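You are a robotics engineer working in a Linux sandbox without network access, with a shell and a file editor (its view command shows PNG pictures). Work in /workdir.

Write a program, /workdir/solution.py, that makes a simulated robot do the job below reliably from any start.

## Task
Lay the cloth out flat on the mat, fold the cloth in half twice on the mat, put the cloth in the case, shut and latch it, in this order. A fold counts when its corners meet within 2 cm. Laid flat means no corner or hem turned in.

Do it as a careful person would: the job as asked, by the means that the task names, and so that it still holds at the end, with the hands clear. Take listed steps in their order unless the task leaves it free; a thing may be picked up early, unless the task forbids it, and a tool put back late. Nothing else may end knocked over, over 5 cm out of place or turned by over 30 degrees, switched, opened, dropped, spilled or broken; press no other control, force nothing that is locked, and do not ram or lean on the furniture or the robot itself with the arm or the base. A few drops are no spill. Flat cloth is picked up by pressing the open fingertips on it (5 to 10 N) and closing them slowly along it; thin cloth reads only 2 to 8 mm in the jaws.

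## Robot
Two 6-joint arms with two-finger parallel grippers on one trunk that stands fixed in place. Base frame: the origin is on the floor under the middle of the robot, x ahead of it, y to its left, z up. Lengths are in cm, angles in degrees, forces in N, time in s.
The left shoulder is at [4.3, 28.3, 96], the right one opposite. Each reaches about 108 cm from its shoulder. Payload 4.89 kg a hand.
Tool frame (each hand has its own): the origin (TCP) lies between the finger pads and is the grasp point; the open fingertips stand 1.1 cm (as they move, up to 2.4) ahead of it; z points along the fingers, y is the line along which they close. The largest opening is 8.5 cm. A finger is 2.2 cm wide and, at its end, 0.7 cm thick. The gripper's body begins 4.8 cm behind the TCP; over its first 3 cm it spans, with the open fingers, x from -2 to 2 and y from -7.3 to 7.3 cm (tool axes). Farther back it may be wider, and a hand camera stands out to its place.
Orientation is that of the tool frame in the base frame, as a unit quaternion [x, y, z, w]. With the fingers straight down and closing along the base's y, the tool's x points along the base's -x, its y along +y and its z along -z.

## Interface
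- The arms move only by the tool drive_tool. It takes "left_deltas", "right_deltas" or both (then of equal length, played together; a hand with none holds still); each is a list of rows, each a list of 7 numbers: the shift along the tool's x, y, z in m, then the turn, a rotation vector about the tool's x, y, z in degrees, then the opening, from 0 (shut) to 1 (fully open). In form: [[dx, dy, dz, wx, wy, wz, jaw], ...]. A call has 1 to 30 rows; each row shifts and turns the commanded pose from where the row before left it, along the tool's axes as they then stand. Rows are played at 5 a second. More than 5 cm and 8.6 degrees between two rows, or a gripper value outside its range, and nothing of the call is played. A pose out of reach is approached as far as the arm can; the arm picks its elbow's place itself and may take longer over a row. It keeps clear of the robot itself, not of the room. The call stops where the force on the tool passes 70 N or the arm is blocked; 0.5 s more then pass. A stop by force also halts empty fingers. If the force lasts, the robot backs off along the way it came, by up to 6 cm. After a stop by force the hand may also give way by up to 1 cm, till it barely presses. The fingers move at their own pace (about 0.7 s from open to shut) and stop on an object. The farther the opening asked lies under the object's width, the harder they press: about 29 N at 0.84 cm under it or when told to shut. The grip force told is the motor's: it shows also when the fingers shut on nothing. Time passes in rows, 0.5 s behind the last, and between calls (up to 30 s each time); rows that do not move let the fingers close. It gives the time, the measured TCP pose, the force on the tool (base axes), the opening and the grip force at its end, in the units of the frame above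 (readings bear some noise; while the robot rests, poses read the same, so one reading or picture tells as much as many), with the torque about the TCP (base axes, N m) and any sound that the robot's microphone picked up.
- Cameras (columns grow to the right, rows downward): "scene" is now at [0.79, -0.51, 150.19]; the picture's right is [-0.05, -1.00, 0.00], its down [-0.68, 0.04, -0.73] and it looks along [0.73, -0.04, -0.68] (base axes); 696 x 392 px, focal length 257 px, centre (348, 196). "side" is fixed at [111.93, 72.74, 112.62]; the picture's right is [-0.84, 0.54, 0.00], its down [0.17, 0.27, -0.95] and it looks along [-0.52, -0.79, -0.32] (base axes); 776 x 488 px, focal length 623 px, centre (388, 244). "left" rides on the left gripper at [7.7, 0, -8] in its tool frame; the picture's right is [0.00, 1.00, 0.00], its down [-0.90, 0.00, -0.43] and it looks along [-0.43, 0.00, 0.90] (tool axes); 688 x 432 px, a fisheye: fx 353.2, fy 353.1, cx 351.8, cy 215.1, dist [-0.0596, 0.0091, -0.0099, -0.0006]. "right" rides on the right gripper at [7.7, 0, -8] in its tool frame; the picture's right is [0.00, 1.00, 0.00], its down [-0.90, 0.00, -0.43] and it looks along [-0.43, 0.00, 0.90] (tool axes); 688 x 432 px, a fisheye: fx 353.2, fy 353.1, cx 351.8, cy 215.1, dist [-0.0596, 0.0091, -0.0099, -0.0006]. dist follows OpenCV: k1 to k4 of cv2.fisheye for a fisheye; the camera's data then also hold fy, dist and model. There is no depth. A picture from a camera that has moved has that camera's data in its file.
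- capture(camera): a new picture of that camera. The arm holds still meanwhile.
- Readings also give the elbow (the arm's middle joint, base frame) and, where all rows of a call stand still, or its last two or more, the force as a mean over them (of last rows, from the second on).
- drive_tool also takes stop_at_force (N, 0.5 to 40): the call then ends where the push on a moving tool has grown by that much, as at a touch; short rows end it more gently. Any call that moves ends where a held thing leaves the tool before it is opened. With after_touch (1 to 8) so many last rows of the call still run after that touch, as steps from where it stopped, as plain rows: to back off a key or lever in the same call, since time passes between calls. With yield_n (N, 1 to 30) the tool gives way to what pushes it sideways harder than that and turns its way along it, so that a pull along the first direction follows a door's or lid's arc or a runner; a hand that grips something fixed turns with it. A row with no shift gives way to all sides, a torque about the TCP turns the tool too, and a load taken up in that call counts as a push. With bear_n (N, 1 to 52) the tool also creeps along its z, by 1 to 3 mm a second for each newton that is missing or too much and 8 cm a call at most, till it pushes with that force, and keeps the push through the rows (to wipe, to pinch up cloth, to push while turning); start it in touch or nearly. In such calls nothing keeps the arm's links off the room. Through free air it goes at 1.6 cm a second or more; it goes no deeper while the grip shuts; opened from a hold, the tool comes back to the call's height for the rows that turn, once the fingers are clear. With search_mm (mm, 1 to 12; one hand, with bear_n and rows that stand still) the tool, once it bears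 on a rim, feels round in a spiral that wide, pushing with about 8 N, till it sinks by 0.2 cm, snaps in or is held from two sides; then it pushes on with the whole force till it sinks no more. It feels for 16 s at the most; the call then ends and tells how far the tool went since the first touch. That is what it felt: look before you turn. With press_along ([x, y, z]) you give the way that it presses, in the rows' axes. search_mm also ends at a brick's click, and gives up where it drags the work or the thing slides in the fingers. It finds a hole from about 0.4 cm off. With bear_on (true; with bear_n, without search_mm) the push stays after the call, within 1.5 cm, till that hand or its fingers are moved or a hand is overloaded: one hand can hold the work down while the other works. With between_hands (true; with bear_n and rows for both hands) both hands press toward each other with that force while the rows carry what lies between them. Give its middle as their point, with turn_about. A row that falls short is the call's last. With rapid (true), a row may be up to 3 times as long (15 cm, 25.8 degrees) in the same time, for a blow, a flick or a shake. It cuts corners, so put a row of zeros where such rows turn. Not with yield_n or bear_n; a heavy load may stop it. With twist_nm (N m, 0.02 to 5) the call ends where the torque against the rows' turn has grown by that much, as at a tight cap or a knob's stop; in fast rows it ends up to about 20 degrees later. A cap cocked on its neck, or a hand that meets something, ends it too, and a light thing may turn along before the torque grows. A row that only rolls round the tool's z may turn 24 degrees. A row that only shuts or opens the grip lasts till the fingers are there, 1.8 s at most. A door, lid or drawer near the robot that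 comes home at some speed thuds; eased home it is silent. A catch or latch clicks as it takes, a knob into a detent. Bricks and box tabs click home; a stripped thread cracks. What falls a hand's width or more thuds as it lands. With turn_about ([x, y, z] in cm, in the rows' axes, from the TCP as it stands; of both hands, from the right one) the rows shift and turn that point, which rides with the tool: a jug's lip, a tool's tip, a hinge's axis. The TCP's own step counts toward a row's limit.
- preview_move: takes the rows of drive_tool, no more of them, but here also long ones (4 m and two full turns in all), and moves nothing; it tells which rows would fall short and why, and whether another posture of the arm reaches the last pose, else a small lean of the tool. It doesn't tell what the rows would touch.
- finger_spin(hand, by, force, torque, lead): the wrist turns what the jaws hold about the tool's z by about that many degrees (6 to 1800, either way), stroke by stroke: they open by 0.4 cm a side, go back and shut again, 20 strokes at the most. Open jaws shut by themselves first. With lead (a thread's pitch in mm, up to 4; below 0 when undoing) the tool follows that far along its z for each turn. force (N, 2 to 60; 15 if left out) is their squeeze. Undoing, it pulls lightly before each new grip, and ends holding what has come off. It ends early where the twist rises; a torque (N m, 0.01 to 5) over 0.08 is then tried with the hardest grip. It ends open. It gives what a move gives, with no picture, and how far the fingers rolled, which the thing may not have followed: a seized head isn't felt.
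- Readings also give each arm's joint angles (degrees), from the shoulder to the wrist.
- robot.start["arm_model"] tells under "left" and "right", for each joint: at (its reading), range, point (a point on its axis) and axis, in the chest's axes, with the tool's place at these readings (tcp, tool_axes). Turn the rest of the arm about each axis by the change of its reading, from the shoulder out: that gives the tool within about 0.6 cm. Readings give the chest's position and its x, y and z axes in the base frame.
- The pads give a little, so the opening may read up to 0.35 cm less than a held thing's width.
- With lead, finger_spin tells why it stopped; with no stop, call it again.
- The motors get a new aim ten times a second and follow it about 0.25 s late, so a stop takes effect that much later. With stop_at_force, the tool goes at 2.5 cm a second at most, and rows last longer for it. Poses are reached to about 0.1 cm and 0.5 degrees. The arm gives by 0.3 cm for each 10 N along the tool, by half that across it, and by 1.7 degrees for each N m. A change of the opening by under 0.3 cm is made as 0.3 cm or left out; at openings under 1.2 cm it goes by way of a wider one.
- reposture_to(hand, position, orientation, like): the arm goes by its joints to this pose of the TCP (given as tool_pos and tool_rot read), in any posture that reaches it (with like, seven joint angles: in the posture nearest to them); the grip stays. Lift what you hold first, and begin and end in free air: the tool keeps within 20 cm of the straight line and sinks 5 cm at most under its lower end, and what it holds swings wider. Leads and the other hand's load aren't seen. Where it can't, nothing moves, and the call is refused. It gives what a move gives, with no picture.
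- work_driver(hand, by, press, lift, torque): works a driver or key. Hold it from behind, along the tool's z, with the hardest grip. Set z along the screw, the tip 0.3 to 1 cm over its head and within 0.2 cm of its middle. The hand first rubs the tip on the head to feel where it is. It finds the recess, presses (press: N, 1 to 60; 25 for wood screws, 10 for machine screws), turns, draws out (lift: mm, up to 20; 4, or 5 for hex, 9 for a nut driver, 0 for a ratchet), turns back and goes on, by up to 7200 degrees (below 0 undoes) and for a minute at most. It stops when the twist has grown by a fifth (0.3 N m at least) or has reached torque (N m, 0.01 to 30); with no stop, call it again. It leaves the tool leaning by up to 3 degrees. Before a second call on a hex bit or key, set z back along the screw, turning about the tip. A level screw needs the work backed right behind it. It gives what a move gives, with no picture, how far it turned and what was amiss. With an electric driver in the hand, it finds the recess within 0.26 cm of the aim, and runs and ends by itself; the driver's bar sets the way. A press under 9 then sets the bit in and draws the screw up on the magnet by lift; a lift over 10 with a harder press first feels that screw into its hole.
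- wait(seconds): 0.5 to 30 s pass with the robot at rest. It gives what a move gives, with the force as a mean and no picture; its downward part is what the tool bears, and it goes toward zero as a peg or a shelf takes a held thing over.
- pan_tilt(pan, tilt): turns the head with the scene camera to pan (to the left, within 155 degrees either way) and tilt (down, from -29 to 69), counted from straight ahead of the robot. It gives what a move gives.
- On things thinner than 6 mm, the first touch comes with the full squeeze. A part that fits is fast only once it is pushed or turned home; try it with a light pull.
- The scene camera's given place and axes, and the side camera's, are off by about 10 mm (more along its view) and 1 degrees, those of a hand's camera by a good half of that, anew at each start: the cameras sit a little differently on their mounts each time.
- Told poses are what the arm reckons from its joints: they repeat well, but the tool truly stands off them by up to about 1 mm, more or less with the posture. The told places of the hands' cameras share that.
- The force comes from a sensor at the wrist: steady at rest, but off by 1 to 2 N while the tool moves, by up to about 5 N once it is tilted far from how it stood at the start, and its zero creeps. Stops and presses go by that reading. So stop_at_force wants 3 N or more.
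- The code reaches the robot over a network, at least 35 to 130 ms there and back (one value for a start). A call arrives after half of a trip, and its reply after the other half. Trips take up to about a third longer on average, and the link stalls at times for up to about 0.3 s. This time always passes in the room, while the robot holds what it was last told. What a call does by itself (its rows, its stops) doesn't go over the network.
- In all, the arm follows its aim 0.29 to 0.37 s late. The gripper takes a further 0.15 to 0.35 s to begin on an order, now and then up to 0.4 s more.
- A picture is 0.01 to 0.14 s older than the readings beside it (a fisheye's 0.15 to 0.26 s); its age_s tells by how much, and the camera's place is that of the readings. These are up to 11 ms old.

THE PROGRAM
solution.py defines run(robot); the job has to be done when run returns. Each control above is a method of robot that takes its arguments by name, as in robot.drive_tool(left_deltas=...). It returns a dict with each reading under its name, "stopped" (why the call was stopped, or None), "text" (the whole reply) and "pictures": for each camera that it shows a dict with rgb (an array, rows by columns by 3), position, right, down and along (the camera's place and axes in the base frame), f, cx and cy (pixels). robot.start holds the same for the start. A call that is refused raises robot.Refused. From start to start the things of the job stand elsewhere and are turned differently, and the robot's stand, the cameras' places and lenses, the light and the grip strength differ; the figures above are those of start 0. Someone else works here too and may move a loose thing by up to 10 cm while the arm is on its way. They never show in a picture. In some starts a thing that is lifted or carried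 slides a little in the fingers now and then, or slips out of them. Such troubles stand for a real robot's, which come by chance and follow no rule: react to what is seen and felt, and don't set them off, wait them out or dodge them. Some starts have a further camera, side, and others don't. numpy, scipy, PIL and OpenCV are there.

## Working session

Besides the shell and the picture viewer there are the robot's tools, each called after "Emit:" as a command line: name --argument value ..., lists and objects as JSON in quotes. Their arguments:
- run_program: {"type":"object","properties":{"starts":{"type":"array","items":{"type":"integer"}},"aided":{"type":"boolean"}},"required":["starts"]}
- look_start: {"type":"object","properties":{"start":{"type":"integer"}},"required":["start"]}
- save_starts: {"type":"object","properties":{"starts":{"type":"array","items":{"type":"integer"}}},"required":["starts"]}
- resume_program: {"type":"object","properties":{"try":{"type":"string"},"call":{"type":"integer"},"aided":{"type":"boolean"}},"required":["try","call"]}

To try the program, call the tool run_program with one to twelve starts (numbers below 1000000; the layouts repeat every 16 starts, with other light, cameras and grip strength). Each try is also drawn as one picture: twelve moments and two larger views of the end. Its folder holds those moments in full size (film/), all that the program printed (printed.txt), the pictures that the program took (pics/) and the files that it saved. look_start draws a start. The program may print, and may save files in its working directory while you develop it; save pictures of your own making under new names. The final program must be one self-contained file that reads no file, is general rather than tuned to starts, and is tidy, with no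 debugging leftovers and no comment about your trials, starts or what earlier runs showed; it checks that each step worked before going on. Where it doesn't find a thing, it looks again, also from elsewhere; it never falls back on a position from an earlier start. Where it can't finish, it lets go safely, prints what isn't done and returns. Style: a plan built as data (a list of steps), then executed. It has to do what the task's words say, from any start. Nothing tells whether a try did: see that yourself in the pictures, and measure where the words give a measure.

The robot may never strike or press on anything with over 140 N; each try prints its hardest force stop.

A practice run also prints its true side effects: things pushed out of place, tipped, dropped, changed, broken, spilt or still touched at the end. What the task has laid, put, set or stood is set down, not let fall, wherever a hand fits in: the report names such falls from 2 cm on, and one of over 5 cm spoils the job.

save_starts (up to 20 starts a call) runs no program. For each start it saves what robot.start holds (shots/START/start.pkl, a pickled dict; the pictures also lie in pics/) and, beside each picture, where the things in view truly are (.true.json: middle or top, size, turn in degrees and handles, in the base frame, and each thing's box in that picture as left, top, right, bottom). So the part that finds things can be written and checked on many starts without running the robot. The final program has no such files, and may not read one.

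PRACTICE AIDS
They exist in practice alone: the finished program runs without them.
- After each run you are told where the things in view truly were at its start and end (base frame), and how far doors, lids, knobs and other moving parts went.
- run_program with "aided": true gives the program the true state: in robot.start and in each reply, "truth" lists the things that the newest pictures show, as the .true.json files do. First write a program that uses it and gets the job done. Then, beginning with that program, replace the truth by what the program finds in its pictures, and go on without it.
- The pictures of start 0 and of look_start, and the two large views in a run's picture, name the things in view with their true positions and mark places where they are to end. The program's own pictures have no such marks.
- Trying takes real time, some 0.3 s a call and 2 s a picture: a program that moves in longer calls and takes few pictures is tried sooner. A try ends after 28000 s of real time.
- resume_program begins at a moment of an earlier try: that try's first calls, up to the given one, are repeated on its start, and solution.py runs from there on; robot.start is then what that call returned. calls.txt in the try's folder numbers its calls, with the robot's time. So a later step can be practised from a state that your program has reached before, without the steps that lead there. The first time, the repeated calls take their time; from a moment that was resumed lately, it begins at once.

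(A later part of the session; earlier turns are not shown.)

```bash
cd /workdir/dev && cat p9_case.py dbg.py
```

```text
# ---------------------------------------------------------------- handling the case

def check_case_in_place(job):
    """Make sure with one picture that the case still stands where it was last seen."""
    view = job.eyes.look("right")[0]
    rays = case_outline(view)
    share = np.mean(np.abs(case_misfit(job.case, [(view, rays)])) < 0.8) if len(rays) > 20 else 0.0
    DBG.log("in place?", round(share, 2), len(rays))  #DBG
    if share < 0.5:
        DBG.save("moved", view.picture["rgb"][:, :, ::-1])  #DBG
        raise Trouble("the case has been moved")


def carrying_route(job, goal):
    """Poses of the right hand, on a side wall, that take the case from its place to a goal."""
    case, arm = job.case, job.hands.arm["right"]
    turn = wrap(goal.yaw - case.yaw)
    options = []
    for turn in (turn, turn - np.copysign(360, turn)):
        shares = np.linspace(0, 1, 3 + int(abs(turn) / 15))
        cases = [replace(case, centre=case.centre + share * (goal.centre - case.centre), yaw=case.yaw + share * turn)
                 for share in shares]
        for wall in (-1, 1):
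            for front, flip in ((-1.0, 180), (1.0, 0)):
                route = [pose(stage.place(front, wall * (CASE_HALF - 0.15)), case.z + 3.0,
                              wrap(case.yaw + flip) + share * turn) for stage, share in zip(cases, shares)]
                if arm.can_follow(route):
                    room = min(arm.clearance(shifted(step, z=up), stage.lid_surface())
                               for step, stage in zip(route, cases) for up in (0, 6, 12))
                    options.append((min(room, 3) - abs(turn) / 200, room, route))
    DBG.log("carry options", [round(o[1], 1) for o in options])  #DBG
    if not options or max(option[1] for option in options) < 0:
        return None
    return max(options, key=lambda option: option[0])[2]


def move_case(job, goal):
    """Carry the open case by a side wall, just clear of the table, and set it down at the goal."""
    hands = job.hands
    for _ in range(4):
        if distance(job.case.centre, goal.centre) < 2.5 and abs(wrap(job.case.yaw - goal.yaw)) < 12:
            return
        halfway = replace(goal, yaw=job.case.yaw + wrap(goal.yaw - job.case.yaw) / 2)
        stage, route = next(((stage, route) for stage in (goal, halfway) if (route := carrying_route(job, stage))),
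                            (None, None))
        if route is None:
            raise Trouble("the hand cannot take the case")
        job.travel({"right": shifted(route[0], z=9)}, {"right": 5.0})
        check_case_in_place(job)
        hands.go({"right": shifted(route[0], z=4)}, openings={"right": 3.0})
        if hands.touch({"right": route[0]}, 5.0):
            raise Trouble("the fingers met the case's rim")
        hands.set_opening({"right": 0})
        hands.go({"right": shifted(route[0], z=0.9)}, 4)
        if hands.holds("right"):
            hands.go({"right": [shifted(step, z=0.9) for step in route[1:]]}, 10)
            hands.go({"right": route[-1]}, 3)
            job.case = replace(job.case, centre=stage.centre, yaw=stage.yaw)
        hands.set_opening({"right": 3.0})
        find_case(job)
    raise Trouble("the case did not get to its place")


def clear_mat(job):
    """Set the case aside, its lid turned away, so that the hands have room over the mat."""
    job.rest("left")
    find_case(job)
    job.home = job.home or job.case
    move_case(job, replace(job.case, centre=job.mat.place(-5, -45), yaw=job.mat.yaw + 90))


def return_case(job):
    """Put the case back where it stood."""
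    job.rest("left")
    find_case(job, free_lid=True)
    move_case(job, job.home)


LID_GAP = 2.8                  # the jaws' opening round the lid


def lid_route(case, corner, swing, flip):
    """Poses with the jaws loosely round a front corner of the lid, from open to nearly shut.

    The hand leans ever more toward the given side, so that the lid rests on the lower finger.
    """
    outward = heading(case.yaw + corner * swing)
    route = []
    for angle in np.linspace(case.lid - 3.5, 3, 12):
        lean = np.radians(np.clip(92 - angle, 0, 48))
        along = np.append(-np.sin(lean) * outward, -np.cos(lean))
        spot = case.on_lid(LID_LENGTH - 1.4, corner * (CASE_HALF - 1.4), 0, angle)
        normal = case.on_lid(0, 0, 1, angle) - case.on_lid(0, 0, 0, angle)
        closing = unit(normal - (normal @ along) * along)
        axes = np.column_stack([np.cross(flip * closing, along), flip * closing, along])
        route.append(pose_of(spot + closing * LID_GAP / 2 - TIP * along, axes))
    route = np.array(route)
    route[:, 3] = np.degrees(np.unwrap(np.radians(route[:, 3])))
    return [*route, shifted(route[-1], *(3.5 * outward))]


def shut_lid(job):
    """Tip the lid over and ease it down."""
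    hands = job.hands
    find_case(job, free_lid=True)
    if job.case.lid > 70:
        routes = (lid_route(job.case, corner, swing, flip)
                  for swing in (0, 45, 90, 120) for corner in (-1, 1) for flip in (-1, 1))
        route = next(filter(hands.arm["right"].can_follow, routes), None)
        if route is None:
            raise Trouble("the lid is out of reach")
        job.travel({"right": shifted(route[0], z=5)}, {"right": LID_GAP})
        check_case_in_place(job)
        if hands.touch({"right": route[0]}):
            raise Trouble("the fingers met the lid's edge")
        hands.go({"right": route[1:-2]}, 10)
        hands.go({"right": route[-2:]}, 3)
        DBG.log("lid sounds", hands.heard("thud"))  #DBG
        job.case = replace(job.case, lid=0.0)
        find_case(job, free_lid=True)
    if job.case.lid > 5:
        raise Trouble("the lid is not shut")
    job.case = replace(job.case, lid=0.0)


def latch_is_shut(job):
    """Whether, seen from above, the yellow latch lies flat against the case's front."""
    case = job.case
    point = case.place(LATCH_FRONT + 1)[:2]
    yaw = wrap(case.yaw - 90, 180)
    job.travel({"right": job.view_pose(point, 18, yaw)}, {"right": FULL_OPENING})
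    view = job.eyes.look("right")[0]
    grid = Grid(point, 10, 0.1)
    yellow = grid.points[largest_patch(view.from_above(grid, case.z + LATCH_HEIGHT + 1) == YELLOW)]
    if len(yellow) < 50:
        raise Trouble("the latch is not where it was")
    reach = np.percentile((yellow - case.centre) @ heading(case.yaw), 99)
    DBG.log("latch reach", round(reach, 2), DBG.truth.get("case latch", {}).get("now")); DBG.top("latch", grid, case.z + LATCH_HEIGHT + 1, [view])  #DBG
    return reach < LATCH_FRONT + LATCH_LENGTH / 2


def shut_latch(job):
    """Sweep the shut fingers up along the latch's tip until it clicks home."""
    hands, arm = job.hands, job.hands.arm["right"]
    if latch_is_shut(job):
        return
    case = job.case
    yaw = wrap(case.yaw, 180)
    start = arm.within_reach(pose(case.place(LATCH_FRONT + LATCH_LENGTH + 2.4), case.z + 0.9, yaw), heading(yaw))
    start[:2] += 2 * np.radians(start[4:])
    inward = -heading(case.yaw)
    job.travel({"right": shifted(start, *-inward, z=8)}, {"right": 0})
    check_case_in_place(job)
    hands.go({"right": [shifted(start, *-inward), start]}, 6)
    hands.trace({"right": [shifted(start, *(3.8 * inward), z=3.9)]}, 2)
    DBG.log("click", hands.heard("click"))  #DBG
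    hands.go({"right": shifted(start, z=7)}, 8)
    find_case(job)
    if not latch_is_shut(job):
        raise Trouble("the latch did not take")


# ---------------------------------------------------------------- the plan

def withdraw(job):
    job.rest(*HANDS)


PLAN = [
    ("find the mat", survey_mat),
    ("make room on the mat", clear_mat),
    ("lay the cloth out flat", spread_cloth),
    ("fold the cloth once", fold_first),
    ("fold the cloth again", fold_second),
    ("put the cloth in the case", stow_cloth),
    ("put the case back", return_case),
    ("shut the lid", shut_lid),
    ("latch the lid", shut_latch),
    ("bring the hands clear", withdraw),
]
MOST_SETBACKS = 12


def release_safely(job):
    """Lower whatever is still held, let go and lift the hands clear."""
    hands = job.hands
    held = [hand for hand in HANDS if hands.holds(hand)]
    if held and min(hands.pose(hand)[2] for hand in held) > job.mat.z + 8:
        job.rest(*set(HANDS) - set(held))
        shift = job.mat.place(-4, 0) - np.mean([hands.pose(hand)[:2] for hand in held], axis=0)
        job.travel({hand: shifted(at_height(hands.pose(hand), job.mat.z + 8), *shift) for hand in held})
    if held:
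        hands.touch({hand: at_height(hands.pose(hand), job.mat.z + 2.5) for hand in held}, 6.0)
    hands.set_opening({hand: max(hands.opening[hand], 3.0) for hand in HANDS})
    job.rise(*HANDS)


def execute(job, index=0):
    """Work through the plan; after a setback, go on from the step that mends it."""
    actions = [action for _, action in PLAN]
    setbacks = 0
    while index < len(PLAN):
        name, action = PLAN[index]
        DBG.state(job, str(index)); DBG.log("STEP", name)  #DBG
        if DBG.stop(index): return  #DBG
        try:
            action(job)
            index += 1
        except (Trouble, job.robot.Refused) as trouble:
            print(f"Setback in '{name}': {trouble}.")
            DBG.log("TROUBLE", trouble)  #DBG
            setbacks += 1
            if isinstance(trouble, Rumpled):
                index = actions.index(spread_cloth)
            try:
                release_safely(job)
            except (Trouble, job.robot.Refused) as further:
                print(f"While letting go: {further}.")
            if setbacks > MOST_SETBACKS:
                print("Not done: " + "; ".join(name for name, _ in PLAN[index:]) + ".")
                return
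            if DBG.give_up(setbacks): return  #DBG
    print("The cloth is folded and in the case, which is shut and latched.")


def run(robot):
    robot = DBG.wrap(robot)  #DBG
    execute(Job(robot))
import os, pickle, time
np.set_printoptions(precision=2, suppress=True, linewidth=200)
class _Debug:
    def __init__(s): s.f=None; s.n=0; s.views=[]; s.t=0; s.truth={}; s.t0=time.time(); s.calls=0
    def log(s,*a):
        if s.f is None: s.f=open('log.txt','w')
        print('[%d %.0fs]'%(s.calls,s.t),*a,file=s.f,flush=True)
    def drive(s,h,opt):
        r=h.reading; s.t=r['time_s']
        extra=[l for l in r['text'].split('\n') if any(w in l for w in ('sound','heard','click','thud','short'))]
        s.log('  drive',opt or '',' | '.join('%s %s w%.2f F%s'%(k[0],np.round(h.pose(k),1),h.width(k),np.round(h.force(k),1)) for k in HANDS),(r['stopped'] or '')[:90],extra or '')
    def view(s,v):
        s.log('  view',v.camera,len(s.views)); s.views.append(v)
        if len(s.views)>12: s.views[-13]=None
        pickle.dump((v.camera,v.picture,v.tool_axes,v.position,v.axes,dict(s.truth)),open('view%03d.pkl'%(len(s.views)-1),'wb')) if s.keep else None
    keep=False
    def wrap(s,robot):
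        class W:
            def __getattr__(w,k):
                a=getattr(robot,k)
                if k in('start','Refused'): return a
                def f(**kw):
                    r=a(**kw); s.calls+=1
                    for t in r.get('truth') or []: s.truth.setdefault(t['name'],{}).update(t)
                    return r
                return f
        for t in robot.start.get('truth') or []: s.truth.setdefault(t['name'],{}).update(t)
        return W()
    def cloth(s,tag=''):
        t=s.truth.get('cloth')
        if t: s.log('TRUE cloth',tag,t['own_corners'],'top',t['top_z'],s.gaps())
    def gaps(s):
        t=s.truth.get('cloth')
        if not t: return ''
        K=np.array(t['own_corners']); return 'd01,12,23,30,02,13=%s open %.2f'%(np.round([distance(K[a],K[b]) for a,b in((0,1),(1,2),(2,3),(3,0),(0,2),(1,3))],1),t['lies_open'])
    def save(s,name,img):
        s.n+=1; cv2.imwrite('d%03d_%s.jpg'%(s.n,name),img); s.log('  saved d%03d_%s'%(s.n,name))
    def top(s,name,grid,z,views,marks=(),lines=()):
        ims=[]
        for v in views:
            im=v.from_above(grid,z,np.ascontiguousarray(v.picture['rgb'][:,:,::-1]))
            px=lambda p:tuple(int(round(x)) for x in ((np.asarray(p[:2])-grid.origin)/grid.cell)[::-1])
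            for l in lines: cv2.polylines(im,[np.array([px(p) for p in l])],True,(255,255,255),1)
            t=s.truth.get('cloth')
            if t:
                for p in t['own_corners']: cv2.circle(im,px(p),4,(0,255,0),1)
            for p in marks: cv2.drawMarker(im,px(p),(0,0,255),cv2.MARKER_CROSS,9,1)
            ims.append(im[::-1,::-1])
        s.save(name,np.hstack(ims))
    stop_at=99; most=99
    def stop(s,i): return i>=s.stop_at
    def give_up(s,n): return n>=s.most
    def photo(s,job,cam=None):
        if cam: im=job.robot.capture(camera=cam)['pictures'][cam]['rgb'][60:,100:600,::-1]
        else:
            try:
                p=job.robot.capture(camera='side')['pictures']['side']; v=View('side',p); c=np.array(s.truth['cloth']['centre']) if 'cloth' in s.truth else np.append(job.mat.centre,80)
                x,y=np.clip(v.pixels(c).astype(int),(130,130),(640,355)); im=p['rgb'][y-130:y+130,x-130:x+130,::-1]
            except Exception: im=job.robot.capture(camera='scene')['pictures']['scene']['rgb'][20:320,190:500,::-1]
        s.save('photo',np.ascontiguousarray(im))
    def state(s,job,name):
        d={k:v for k,v in job.__dict__.items() if k not in('robot','hands','eyes','shape')}
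        for k in('mat','case','home'):
            if d.get(k) is not None: d[k]=dict(d[k].__dict__)
        pickle.dump(dict(d=d,cast=job.eyes.cast,error=job.eyes.error,model=job.robot.start['arm_model'],opening=job.hands.opening,empty=job.hands.empty,calls=s.calls),open('state_%s_%d.pkl'%(name,s.calls),'wb'))
    def load(s,robot,path):
        st=pickle.load(open(path,'rb')); robot.start['arm_model']=st['model']; s.calls=st['calls']
        if 'left_tool_pos' not in robot.start: robot.start.update(robot.wait(seconds=.5))
        job=Job(robot); job.__dict__.update(st['d'])
        for k,c in(('mat',Mat),('case',Case),('home',Case)):
            if st['d'].get(k) is not None: setattr(job,k,c(**st['d'][k]))
        job.eyes.cast,job.eyes.error=st['cast'],st['error']; job.hands.opening=st['opening']; job.hands.empty=st['empty']
        return job
DBG=_Debug()
```

```bash
cd /workdir/dev && cat p1_geometry.py p2_motion.py p4_survey.py
```

```text
"""Spread a cloth on the mat, fold it twice, put it in the case, shut and latch the case.

Lengths are in cm and angles in degrees, in the robot's base frame.  A hand's pose is the
vector (x, y, z, yaw, lean_x, lean_y): the place of the shut fingertips, the way from the
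hand camera to the fingers (they close across it), and how far the fingers lean from straight down.
"""
from dataclasses import dataclass, replace

import cv2
import numpy as np
from scipy.optimize import least_squares
from scipy.spatial.transform import Rotation

HANDS = ("left", "right")
SIDE = {"left": 1, "right": -1}
OTHER = {"left": "right", "right": "left"}
FULL_OPENING = 8.5
FINGER = 0.7                   # a fingertip's thickness
TIP = 2.5                      # shut fingertips ahead of the TCP
ROW_TIME = 0.2
TABLE_GUESS = 74.0             # only for the first look; the height is then felt


class Trouble(Exception):
    """A step did not come out as it should, and has to be tried again."""


class Rumpled(Trouble):
    """The cloth has lost its shape, and has to be laid out anew."""


# ---------------------------------------------------------------- geometry

def unit(vector):
    vector = np.asarray(vector, float)
    return vector / max(np.linalg.norm(vector), 1e-9)


def heading(angle):
    return np.array([np.cos(np.radians(angle)), np.sin(np.radians(angle))])


def bearing(vector):
    return float(np.degrees(np.arctan2(vector[1], vector[0])))


def wrap(angle, period=360.0):
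    return (angle + period / 2) % period - period / 2


def across(vector):
    """The vector turned a quarter turn to the left."""
    return np.array([-vector[1], vector[0]])


def distance(a, b):
    return float(np.linalg.norm(np.asarray(a) - np.asarray(b)))


def pose(xy, z, yaw=0.0, lean=(0.0, 0.0)):
    return np.array([xy[0], xy[1], z, yaw, lean[0], lean[1]], float)


def shifted(hand_pose, x=0.0, y=0.0, z=0.0):
    return hand_pose + np.array([x, y, z, 0, 0, 0])


def at_height(hand_pose, z):
    return shifted(hand_pose, z=z - hand_pose[2])


def tip_retreat(opening):
    """How far the open fingertips stand behind the shut ones."""
    return 1.4 * (opening / FULL_OPENING) ** 2.3


def lean_matrix(lean):
    return Rotation.from_rotvec([lean[1], -lean[0], 0], degrees=True).as_matrix()


def tool_frame(hand_pose):
    """TCP and tool axes of a pose."""
    c, s = heading(hand_pose[3])
    axes = lean_matrix(hand_pose[4:]) @ np.array([[-c, -s, 0], [-s, c, 0], [0, 0, -1]])
    return hand_pose[:3] - TIP * axes[:, 2], axes


def pose_of(tcp, axes):
    along = axes[:, 2]
    lean = unit(along[:2]) * np.degrees(np.arccos(np.clip(-along[2], -1, 1)))
    upright = lean_matrix(lean).T @ axes
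    tip = tcp + TIP * along
    return pose(tip, tip[2], bearing(-upright[:, 0]), lean)


def segment_distances(points, a, b):
    share = np.clip((points - a) @ (b - a) / max((b - a) @ (b - a), 1e-9), 0, 1)
    return np.linalg.norm(points - a - share[:, None] * (b - a), axis=1)


def outside_hull(points, corners):
    """How far each point lies outside the corners' convex hull (negative inside)."""
    hull = corners[cv2.convexHull(corners.astype(np.float32), returnPoints=False)[:, 0]]
    edges = np.roll(hull, -1, axis=0) - hull
    normals = np.column_stack([edges[:, 1], -edges[:, 0]])
    normals /= np.maximum(np.linalg.norm(normals, axis=1, keepdims=True), 1e-9)
    return (points @ normals.T - (hull * normals).sum(axis=1)).max(axis=1)


class Arm:
    """Reach and bulk of one arm, worked out from the robot's own model."""

    def __init__(self, hand, start):
        model = start["arm_model"][hand]
        point, axis = np.array(model["point"]), np.array(model["axis"])
        self.side = SIDE[hand]
        self.base = point[0] + start["chest position"]
        self.upper = np.linalg.norm(np.cross(point[3] - point[1], axis[1]))
        self.fore = np.linalg.norm(np.cross(point[4] - point[3], axis[1]))
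        self.offset = abs((point[5] - point[0]) @ axis[1])
        self.wrist = abs((point[6] - point[5]) @ axis[5])
        self.tool = abs((model["tcp"] - point[5]) @ axis[6])

    def joints(self, hand_pose):
        """The arm's heading, and the crossing points of its last three axes."""
        tcp, axes = tool_frame(hand_pose)
        last = tcp - self.tool * axes[:, 2]
        out = (last - self.base)[:2]
        turn = bearing(out) + self.side * np.degrees(np.arcsin(self.offset / np.linalg.norm(out)))
        lateral = np.append(across(heading(turn)), 0)
        middle = last - self.wrist * unit(np.cross(axes[:, 2], lateral))
        return turn, middle + self.side * self.offset * lateral, middle, last

    def slack(self, hand_pose):
        """How much farther the arm could stretch."""
        return self.upper + self.fore - distance(self.joints(hand_pose)[1], self.base)

    def can_roll(self, hand_pose):
        return abs(hand_pose[3] - self.joints(hand_pose)[0]) < 160 and abs(hand_pose[3]) < 176

    def can_follow(self, route):
        return all(self.slack(step) > 2.0 and self.can_roll(step) for step in route)

    def within_reach(self, hand_pose, way=None):
        """The pose, leant just enough to be reached: outward, or along the given way."""
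        outward = unit(hand_pose[:2] - self.base[:2])
        way = outward if way is None else way * np.sign(way @ outward or 1)
        leant = hand_pose.copy()
        for _ in range(55):
            if self.slack(leant) > 2.0:
                break
            leant[4:] += way
        return leant

    def clearance(self, hand_pose, points):
        """Least gap between the points and the arm, from the elbow to the gripper's body."""
        turn, first, middle, last = self.joints(hand_pose)
        tcp, axes = tool_frame(hand_pose)
        span = min(distance(first, self.base), self.upper + self.fore - 0.01)
        line = unit(first - self.base)
        part = (span ** 2 + self.upper ** 2 - self.fore ** 2) / (2 * span)
        upward = unit(np.array([0, 0, 1]) - line[2] * line)
        elbow = self.base + part * line + np.sqrt(self.upper ** 2 - part ** 2) * upward
        capsules = [
            (elbow, first, 4.5),
            (first + 2.5 * unit(first - middle), middle, 4.3),
            (middle + 2.5 * unit(middle - last), last, 4.3),
            (last - 2.5 * axes[:, 2], tcp - 12 * axes[:, 2], 4.3),
            (tcp + axes @ (0, -4, -7.5), tcp + axes @ (0, 4, -7.5), 2.8),
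            (tcp + axes @ (4, 0, -12), tcp + axes @ (8.5, 0, -9.5), 2.8),
        ]
        return min(segment_distances(points, a, b).min() - radius for a, b, radius in capsules)


# ---------------------------------------------------------------- motion

class Hands:
    """Both hands: their latest readings and their moves."""

    def __init__(self, robot):
        self.robot = robot
        self.reading = robot.start
        self.arm = {hand: Arm(hand, robot.start) for hand in HANDS}
        self.opening = {hand: min(self.width(hand), FULL_OPENING) for hand in HANDS}
        self.empty = dict.fromkeys(HANDS, 0.0)     # what the jaws read when shut on nothing

    def frame(self, hand):
        return (np.array(self.reading[hand + "_tool_pos"], float),
                Rotation.from_quat(self.reading[hand + "_tool_rot"]).as_matrix())

    def pose(self, hand):
        return pose_of(*self.frame(hand))

    def width(self, hand):
        return self.reading[hand + "_width"]

    def force(self, hand):
        return np.array(self.reading.get(hand + "_mean force", self.reading[hand + "_ft_force"]))

    def holds(self, hand):
        return self.opening[hand] == 0 and self.width(hand) > self.empty[hand] + 0.055

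    def heard(self, sound):
        return any(line.startswith("heard") and sound in line for line in self.reading["text"].splitlines())

    def wait(self, seconds=0.5):
        self.reading = self.robot.wait(seconds=seconds)

    def play(self, tracks, openings=None, **options):
        """Drive the hands through equally long lists of poses; tell why that stopped, if it did."""
        rows = {}
        for hand, track in tracks.items():
            widths = np.broadcast_to((openings or self.opening).get(hand, self.opening[hand]), len(track))
            tcp, axes = self.frame(hand)
            rows[hand] = []
            for step, width in zip(track, widths):
                new_tcp, new_axes = tool_frame(step)
                turn = Rotation.from_matrix(axes.T @ new_axes).as_rotvec(degrees=True)
                row = [*(axes.T @ (new_tcp - tcp) / 100), *turn, width / FULL_OPENING]
                rows[hand].append([float(value) for value in row])
                tcp, axes = new_tcp, new_axes
            self.opening[hand] = float(widths[-1])
        for first in range(0, len(track), 30):
            deltas = {hand + "_deltas": part[first:first + 30] for hand, part in rows.items()}
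            self.reading = self.robot.drive_tool(**deltas, **options)
            DBG.drive(self, options)  #DBG
            if self.reading["stopped"]:
                return self.reading["stopped"]
        return None

    def trace(self, routes, speed=18.0, openings=None, **options):
        """Move smoothly from where the hands are through their routes (as many poses each)."""
        knots = {hand: np.array([self.pose(hand), *route]) for hand, route in routes.items()}
        legs = 1e-3
        for route in knots.values():
            steps = np.diff(route, axis=0)
            turn = np.abs(steps[:, 3]) + np.linalg.norm(steps[:, 4:], axis=1)
            legs = np.maximum(legs, np.maximum(np.linalg.norm(steps[:, :3], axis=1) / speed, turn / 36))
        times = np.concatenate([[0], np.cumsum(legs)])
        count = int(np.ceil(times[-1] / ROW_TIME))
        pace = np.array([0.35, 0.7] + [1] * (count - 2) + [0.7, 0.35] if count > 2 else [1] * count)
        moments = np.cumsum(pace) / pace.sum() * times[-1]
        tracks = {hand: np.column_stack([np.interp(moments, times, column) for column in route.T])
                  for hand, route in knots.items()}
        return self.play(tracks, openings, **options)

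    def go(self, routes, speed=18.0, openings=None):
        """Move through free air, leaning where the reach needs it, and make sure of arriving."""
        routes = {hand: [self.arm[hand].within_reach(step) for step in np.atleast_2d(route)]
                  for hand, route in routes.items()}
        stopped = self.trace(routes, speed, openings)
        for hand, route in routes.items():
            if stopped or distance(self.pose(hand)[:3], route[-1][:3]) > 1.5:
                raise Trouble(f"the {hand} hand did not get through ({stopped or 'fell short'})")

    def set_opening(self, openings):
        self.play({hand: [self.pose(hand)] for hand in openings}, openings)

    def touch(self, targets, force=4.0):
        """Creep toward the targets until something is felt; tell whether it was."""
        routes = {hand: [target] for hand, target in targets.items()}
        return self.trace(routes, speed=2.5, stop_at_force=force) is not None


# ---------------------------------------------------------------- the job

class Job:
    """The robot and what it knows of the table."""

    def __init__(self, robot):
        self.robot = robot
        self.hands = Hands(robot)
        self.eyes = Eyes(robot, self.hands)
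        self.mat = None
        self.case = None
        self.home = None       # where the case belongs
        self.side = 27.0       # the cloth's side, measured anew once it lies flat
        self.shape = None      # the cloth as last seen, as long as it has not been touched

    @property
    def safe_z(self):
        """A height at which the fingertips pass over the open lid."""
        return (self.mat.z if self.mat else TABLE_GUESS) + 29

    def raised(self, hand_pose):
        """The upright pose at the safe height over a lower one."""
        return hand_pose if hand_pose[2] >= self.safe_z else pose(hand_pose, self.safe_z, hand_pose[3])

    def rise(self, *hands):
        z = self.safe_z
        low = {hand: self.raised(self.hands.pose(hand)) for hand in hands if self.hands.pose(hand)[2] < z - 0.5}
        if low:
            self.hands.go(low)

    def travel(self, goals, openings=None):
        """Bring hands to their goals by way of the safe height."""
        routes = {hand: [self.raised(self.hands.pose(hand)), self.raised(goal), goal] for hand, goal in goals.items()}
        self.hands.go(routes, openings=openings)

    def rest_pose(self, hand):
        return pose((50, 47 * SIDE[hand]), self.safe_z + 6)

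    def rest(self, *hands):
        away = [hand for hand in hands if distance(self.hands.pose(hand), self.rest_pose(hand)) > 2]
        if away:
            self.travel({hand: self.rest_pose(hand) for hand in away})

    def view_pose(self, point, height, yaw=0.0, lean=0.0):
        """A pose from which a point on the table shows in the part of the picture free of fingers."""
        back = (height + 10) * np.tan(np.radians(13 + lean)) - 7.7
        return pose(point - back * heading(yaw), self.mat.z + height, yaw, lean * heading(yaw))


def head_views(job):
    """Pictures of the head camera, each in another direction."""
    for pan, tilt in ((0, 42), (-20, 45), (20, 45), (0, 55)):
        job.robot.pan_tilt(pan=pan, tilt=tilt)
        yield job.eyes.look("scene")[0]


def survey_mat(job):
    """Find the mat, feel its height and calibrate the hand cameras on it."""
    hands = job.hands
    job.rest(*HANDS)
    hands.set_opening(dict.fromkeys(HANDS, 0))
    hands.wait(1)
    hands.empty = {hand: hands.width(hand) for hand in HANDS}
    hands.set_opening(dict.fromkeys(HANDS, FULL_OPENING))
    job.mat = next(filter(None, map(spot_mat, head_views(job))), None)
    if job.mat is None:
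        raise Trouble("the mat is nowhere to be seen")
    views = []
    for hand in HANDS:
        for height, yaw, lean in ((40, 0, 0), (33, -75, 12), (30, 45, -5), (29, -25, 25)):
            job.travel({hand: job.view_pose(job.mat.centre, height, yaw * SIDE[hand], lean)})
            views += job.eyes.look(hand)
        job.rest(hand)

    grid = Grid(job.mat.centre, 24, 0.5)
    bare = views[0].from_above(grid, job.mat.z) == MAT
    room = np.minimum(cv2.distanceTransform(bare.astype(np.uint8), cv2.DIST_L2, 3) * grid.cell, 6)
    room -= 0.1 * np.linalg.norm(grid.points - job.mat.place(-10, 8), axis=2)
    spot = grid.place(np.unravel_index(np.argmax(room), room.shape))
    job.travel({"left": pose(spot, job.mat.z + 3)}, {"left": 1.5})
    if not hands.touch({"left": shifted(hands.pose("left"), z=-7)}):
        raise Trouble("the mat was not felt")
    job.mat.z = hands.pose("left")[2]
    job.travel({"left": job.rest_pose("left")}, {"left": FULL_OPENING})
    job.mat, errors = calibrate(views, job.mat)
    job.eyes.error.update(errors)


def find_case(job, free_lid=False):
    """Look at the case from two sides with the right hand's camera; search anew if it has gone."""
    def look_near(point):
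        views = []
        for sideways, yaw in ((9, -25), (-7, 20)):
            job.travel({"right": job.view_pose(point + (0, sideways), 44, yaw, 4)}, {"right": FULL_OPENING})
            views += job.eyes.look("right")
        return views

    def places():
        if job.case:
            yield job.case.centre
        job.rest(*HANDS)
        for view in head_views(job):
            yield spot_case(view, job.mat.z)

    for point in places():
        if point is None:
            continue
        views = look_near(point)
        case, share = fit_case(views, [job.case], free_lid) if job.case else (None, 0)
        if share < 0.7:
            lids = (LID_OPEN, 50, 0) if free_lid else (LID_OPEN,)
            guesses = [Case(point, yaw, job.mat.z - 0.1, lid) for yaw in range(0, 360, 45) for lid in lids]
            case, share = fit_case(views, guesses, free_lid)
        DBG.log("case", case, round(share, 2), "TRUE", DBG.truth.get("case"), DBG.truth.get("case lid", {}).get("now"))  #DBG
        if share > 0.6:
            job.case = case
            return views
    raise Trouble("the case is nowhere to be seen")
```

```bash
cd /workdir/dev && cat p3_vision.py; cat build.py; cat /tmp/s.py
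```

```text
# ---------------------------------------------------------------- pictures

UNSEEN, OTHER_THING, TABLE, MAT, YELLOW, TEAL = range(6)


def chroma(rgb):
    """Red and blue against green as log ratios, and the brightness."""
    light = cv2.GaussianBlur(np.asarray(rgb, np.float32), (0, 0), 0.8) + 6
    ratios = np.log(light[..., ::2] / light[..., 1:2])
    return ratios, light.max(axis=2)


def colour_cast(view):
    """How a camera tints the brown table top."""
    ratios, brightness = chroma(view.picture["rgb"])
    top = Grid((92, 0), (56, 100), 1.0)
    samples = view.from_above(top, TABLE_GUESS, ratios)[view.from_above(top, TABLE_GUESS, brightness) > 35]
    samples = samples[(samples[:, 1] > -0.6) & (samples[:, 0] - samples[:, 1] > 0.1) & (samples[:, 0] > -0.1)]
    if len(samples) < 300:
        return None
    centre = np.median(samples, axis=0)
    for _ in range(3):
        gaps = np.linalg.norm(samples - centre, axis=1)
        centre = np.median(samples[gaps <= np.median(gaps)], axis=0)
    return centre - (0.19, -0.23)


def classify(rgb, cast):
    ratios, brightness = chroma(rgb)
    red, blue = np.moveaxis(ratios - cast, 2, 0)
    kinds = np.full(red.shape, OTHER_THING, np.uint8)
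    lit = brightness > 28
    kinds[lit & (red - blue > 0.18) & (red > 0.06)] = TABLE
    kinds[lit & (blue - red > 0.12) & (blue > 0.06)] = MAT
    kinds[lit & (red < -0.42) & (blue < 0.14)] = TEAL
    kinds[lit & (blue < -0.45) & (red > -0.15) & (red < 0.1 - 0.45 * blue)] = YELLOW
    kinds[(kinds == TABLE) & ~thick(kinds == TABLE, 3)] = OTHER_THING    # streaks of sheen on the cloth
    return kinds


def grown(mask, cells):
    disc = cv2.getStructuringElement(cv2.MORPH_ELLIPSE, (2 * cells + 1,) * 2)
    return cv2.dilate(mask.astype(np.uint8), disc) > 0


def thick(mask, cells):
    """The mask without its thin streaks."""
    return grown(~grown(~mask, cells), cells)


def largest_patch(mask):
    count, labels, stats, _ = cv2.connectedComponentsWithStats(mask.astype(np.uint8))
    if count < 2:
        return np.zeros(mask.shape, bool)
    return labels == 1 + np.argmax(stats[1:, cv2.CC_STAT_AREA])


def outline(mask):
    """The outer boundary of the largest patch, as (row, column) pairs."""
    contours, _ = cv2.findContours(mask.astype(np.uint8), cv2.RETR_EXTERNAL, cv2.CHAIN_APPROX_NONE)
    if not contours:
        return np.zeros((0, 2), int)
    return max(contours, key=cv2.contourArea)[:, 0, ::-1]


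class Grid:
    """A window of square cells on the table; rows run along x and columns along y."""

    def __init__(self, centre, size, cell):
        self.cell = cell
        self.origin = np.asarray(centre[:2]) - np.asarray(size) / 2
        shape = np.round(np.broadcast_to(size, 2) / cell).astype(int)
        self.points = self.place(np.moveaxis(np.indices(shape), 0, 2))

    def place(self, cells):
        return self.origin + np.asarray(cells) * self.cell


class View:
    """A picture, with the kind of thing in each pixel and the camera's corrected place."""

    def __init__(self, camera, picture, tool_axes=None):
        self.camera, self.picture, self.tool_axes = camera, picture, tool_axes
        self.kinds = None
        self.focal = np.array([picture["f"], picture.get("fy", picture["f"])])
        self.middle = np.array([picture["cx"], picture["cy"]])
        self.fisheye = np.array(picture["dist"]) if picture.get("model") == "fisheye" else None
        self.mount(np.zeros(6))

    def mount(self, error):
        """Correct for a hand camera's shift and turn on its mount."""
        self.position = np.array(self.picture["position"], float)
        self.axes = np.column_stack([self.picture[name] for name in ("right", "down", "along")])
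        if self.tool_axes is not None:
            self.position += self.tool_axes @ error[:3]
            self.axes = self.axes @ Rotation.from_rotvec(error[3:], degrees=True).as_matrix()

    def pixels(self, points):
        local = (points - self.position) @ self.axes
        radius = np.maximum(np.linalg.norm(local[..., :2], axis=-1), 1e-9)
        angle = np.minimum(np.arctan2(radius, local[..., 2]), 1.25)
        if self.fisheye is None:
            reach = np.tan(angle)
        else:
            reach = angle * np.polyval([*self.fisheye[::-1], 1], angle ** 2)
        return self.middle + self.focal * local[..., :2] * (reach / radius)[..., None]

    def rays(self, pixels):
        flat = (np.asarray(pixels, float) - self.middle) / self.focal
        if self.fisheye is not None:
            flat = cv2.fisheye.undistortPoints(flat[None], np.eye(3), self.fisheye)[0]
        return np.column_stack([flat, np.ones(len(flat))]) @ self.axes.T

    def shadow(self, rays, z):
        """Where rays from the camera meet the level z."""
        return self.position[:2] + rays[:, :2] * ((z - self.position[2]) / rays[:, 2])[:, None]

    def from_above(self, grid, z, layer=None):
        """What the camera sees in each cell of a grid at level z."""
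        points = np.dstack([grid.points, np.full(grid.points.shape[:2], z)])
        where = self.pixels(points).astype(np.float32)
        return cv2.remap(self.kinds if layer is None else layer, where, None, cv2.INTER_NEAREST)


class Eyes:
    """The cameras, with what has been learnt of their tint and their mounts."""

    def __init__(self, robot, hands):
        self.robot, self.hands = robot, hands
        self.cast = {}
        self.error = {camera: np.zeros(6) for camera in (*HANDS, "scene")}

    def look(self, *cameras):
        self.hands.wait()
        views = []
        for camera in cameras:
            picture = self.robot.capture(camera=camera)["pictures"][camera]
            view = View(camera, picture, self.hands.frame(camera)[1] if camera in HANDS else None)
            view.mount(self.error[camera])
            if self.cast.get(camera) is None:
                self.cast[camera] = colour_cast(view)
            view.kinds = classify(picture["rgb"], 0 if self.cast[camera] is None else self.cast[camera])
            DBG.view(view)  #DBG
            views.append(view)
        return views


# ---------------------------------------------------------------- the mat

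@dataclass
class Mat:
    centre: np.ndarray
    yaw: float
    size: np.ndarray
    z: float

    def local(self, points):
        ahead = heading(self.yaw)
        return (points - self.centre) @ np.column_stack([ahead, across(ahead)])

    def place(self, x, y):
        ahead = heading(self.yaw)
        return self.centre + x * ahead + y * across(ahead)

    def overhang(self, points):
        return (np.abs(self.local(points)) - self.size / 2).max(axis=-1)


def spot_mat(view):
    """The mat's rough place in the head camera's picture, or None."""
    grid = Grid((88, 0), (70, 160), 0.5)
    blue = view.from_above(grid, TABLE_GUESS) == MAT
    blue = largest_patch(cv2.morphologyEx(blue.astype(np.uint8), cv2.MORPH_OPEN, np.ones((5, 5))))
    if blue.sum() * grid.cell ** 2 < 350:
        return None
    centre, size, yaw = cv2.minAreaRect(grid.points[blue].astype(np.float32))
    return Mat(np.array(centre), wrap(yaw, 90), np.full(2, max(size)), TABLE_GUESS)


def mat_edge_pixels(view, mat):
    """Pixels on the boundary between the mat and the bare table."""
    ratios, _ = chroma(view.picture["rgb"])
    blueness = ratios[..., 1] - ratios[..., 0]
    is_mat, is_table = view.kinds == MAT, view.kinds == TABLE
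    if not is_mat.any() or not is_table.any():
        return np.zeros((0, 2))
    level = (np.median(blueness[is_mat]) + np.median(blueness[is_table])) / 2
    bluer = blueness > level
    solid = [~grown(~mask, 2) for mask in (is_mat, is_table, view.kinds == OTHER_THING)]
    edge = bluer & grown(~bluer, 1) & grown(solid[0], 5) & grown(solid[1], 6)
    edge &= ~grown(solid[2] | (view.kinds >= YELLOW), 6)
    pixels = np.argwhere(edge)[::3, ::-1].astype(float)
    if len(pixels):
        pixels = pixels[np.abs(mat.overhang(view.shadow(view.rays(pixels), mat.z))) < 6]
    return pixels


def calibrate(views, mat):
    """Fit the mat and both hand cameras' mount errors to the mat's edges in many views."""
    edges = [(view, mat_edge_pixels(view, mat)) for view in views]
    edges = [(view, pixels) for view, pixels in edges if len(pixels) > 30]
    if any(sum(view.camera == hand for view, _ in edges) < 3 for hand in HANDS):
        raise Trouble("the mat's edges do not show in enough pictures")

    def unpack(values):
        return Mat(values[:2], values[2], values[3:5], mat.z), dict(zip(HANDS, values[5:].reshape(2, 6)))

    def misfit(values):
        fitted, errors = unpack(values)
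        gaps = [0.3 * values[5:]]
        for view, pixels in edges:
            view.mount(errors[view.camera])
            gaps.append(fitted.overhang(view.shadow(view.rays(pixels), mat.z)))
        return np.concatenate(gaps)

    values = np.concatenate([mat.centre, [mat.yaw], mat.size, np.zeros(12)])
    for scale in (1.0, 0.15):
        fit = least_squares(misfit, values, loss="cauchy", f_scale=scale, max_nfev=25)
        values = fit.x
    DBG.log("calib", np.round(values, 2), "med", np.round(np.median(np.abs(fit.fun)), 3), [len(p) for _, p in edges])  #DBG
    if np.median(np.abs(fit.fun)) > 0.2:
        raise Trouble("the pictures of the mat do not agree")
    return unpack(values)


# ---------------------------------------------------------------- the case

CASE_HALF = 9.3                # half the outer width of the square box
CASE_HEIGHT = 5.8
HINGE_BACK = 9.5               # hinge axis behind the box's middle
LID_LENGTH = 18.9
LID_OPEN = 112.0
LATCH_FRONT = 9.9              # latch pivot ahead of the box's middle
LATCH_HEIGHT = 3.8
LATCH_LENGTH = 2.5
LATCH_OPEN = 75.0


@dataclass
class Case:
    centre: np.ndarray
    yaw: float                 # the way that its latch faces
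    z: float
    lid: float = LID_OPEN

    def place(self, front, left=0.0, up=0.0):
        ahead = heading(self.yaw)
        return np.append(self.centre + front * ahead + left * across(ahead), self.z + up)

    def on_lid(self, out, left=0.0, above=0.0, angle=None):
        """A point so far out from the hinge and so far off the lid's outer face."""
        c, s = heading(self.lid if angle is None else angle)
        return self.place(out * c - above * s - HINGE_BACK, left, CASE_HEIGHT + out * s + above * c)

    def box_corners(self):
        return np.array([self.place(a * CASE_HALF, b * CASE_HALF, up)
                         for a in (-1, 1) for b in (-1, 1) for up in (0, CASE_HEIGHT)])

    def lid_corners(self, ceiling):
        """The corners of as much of the lid as lies under a given level."""
        length = min(LID_LENGTH, (ceiling - self.z - CASE_HEIGHT) / max(heading(self.lid)[1], 0.01))
        return np.array([self.on_lid(out, side * CASE_HALF, above)
                         for out in (0, length) for side in (-1, 1) for above in (0, 0.25)])

    def lid_surface(self):
        """Points all over the lid, to keep the arm clear of."""
        return np.array([self.on_lid(out, left) for out in np.linspace(0, LID_LENGTH + 1, 9)
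                         for left in np.linspace(-CASE_HALF, CASE_HALF, 9)])


def case_outline(view):
    """Rays to the case's outline, but for the stretches where something hides it."""
    teal = largest_patch(cv2.morphologyEx((view.kinds == TEAL).astype(np.uint8), cv2.MORPH_CLOSE, np.ones((7, 7))))
    cells = outline(teal)[::3]
    dark = np.asarray(view.picture["rgb"]).max(axis=2) < 62
    hidden = (view.kinds == YELLOW) | ~grown(~(dark & (view.kinds == OTHER_THING)), 2)
    hidden[[0, -1]] = hidden[:, [0, -1]] = True
    cells = cells[~grown(hidden, 7)[tuple(cells.T)]]
    rays = view.rays(cells[:, ::-1]) if len(cells) > 20 else np.zeros((0, 3))
    return rays[rays[:, 2] < -0.3 * np.linalg.norm(rays, axis=1)]


def case_misfit(case, outlines):
    """How far each point of the seen outlines lies from the outline that this case would have."""
    gaps = []
    for view, rays in outlines:
        parts = case.box_corners(), case.lid_corners(view.position[2] - 1)
        points = view.shadow(rays, case.z)
        gap = np.min([outside_hull(points, view.shadow(part - view.position, case.z)) for part in parts], axis=0)
        gaps.append(gap * rays[:, 2] / np.linalg.norm(rays, axis=1))
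    return np.concatenate(gaps)


def fit_case(views, guesses, free_lid=False):
    """The case whose outline suits the views best, and the share of outline that it explains."""
    outlines = [(view, case_outline(view)) for view in views]
    outlines = [(view, rays) for view, rays in outlines if len(rays) > 20]
    if not outlines:
        return guesses[0], 0.0

    def refine(guess, scale):
        def unpack(values):
            return replace(guess, centre=values[:2], yaw=values[2], lid=values[3] if free_lid else guess.lid)

        start = [*guess.centre, guess.yaw] + [guess.lid] * free_lid
        fit = least_squares(lambda values: case_misfit(unpack(values), outlines), start, loss="cauchy",
                            f_scale=scale, max_nfev=15, x_scale=[1, 1, 4, 4][:len(start)])
        return unpack(fit.x), float(np.mean(np.abs(fit.fun) < 0.5))

    return max((refine(refine(guess, 2.0)[0], 0.3) for guess in guesses), key=lambda result: result[1])


def spot_case(view, z):
    """The rough middle of the case in the head camera's picture, or None."""
    grid = Grid((88, 0), (70, 180), 0.5)
    teal = largest_patch(view.from_above(grid, z + CASE_HEIGHT / 2) == TEAL)
    if teal.sum() * grid.cell ** 2 < 80:
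        return None
    points = grid.points[teal]
    span = np.linalg.norm(points - view.position[:2], axis=1)
    return points[span < span.min() + 22].mean(axis=0)


import sys,glob,os
os.chdir('/workdir/dev')
final=sys.argv[1]=='final'
parts=sorted(glob.glob('p[0-9]_*.py'))
src=[open(p).read() for p in parts]
if final:
    out=''.join(l for l in ''.join(src).splitlines(True) if '#DBG' not in l).rstrip()+'\n'
    assert 'DBG' not in out
else:
    out=src[0]+open('dbg.py').read()+''.join(src[1:])+'\n'+(open(sys.argv[1]).read() if sys.argv[1]!='lib' else '')
compile(out,'s','exec')
open('/workdir/dev/lib.py' if sys.argv[1]=='lib' else '/workdir/solution.py','w').write(out)
def sub(f,a,b,n=1):
    s=open(f).read(); assert a in s,(f,a); open(f,'w').write(s.replace(a,b,n))
```

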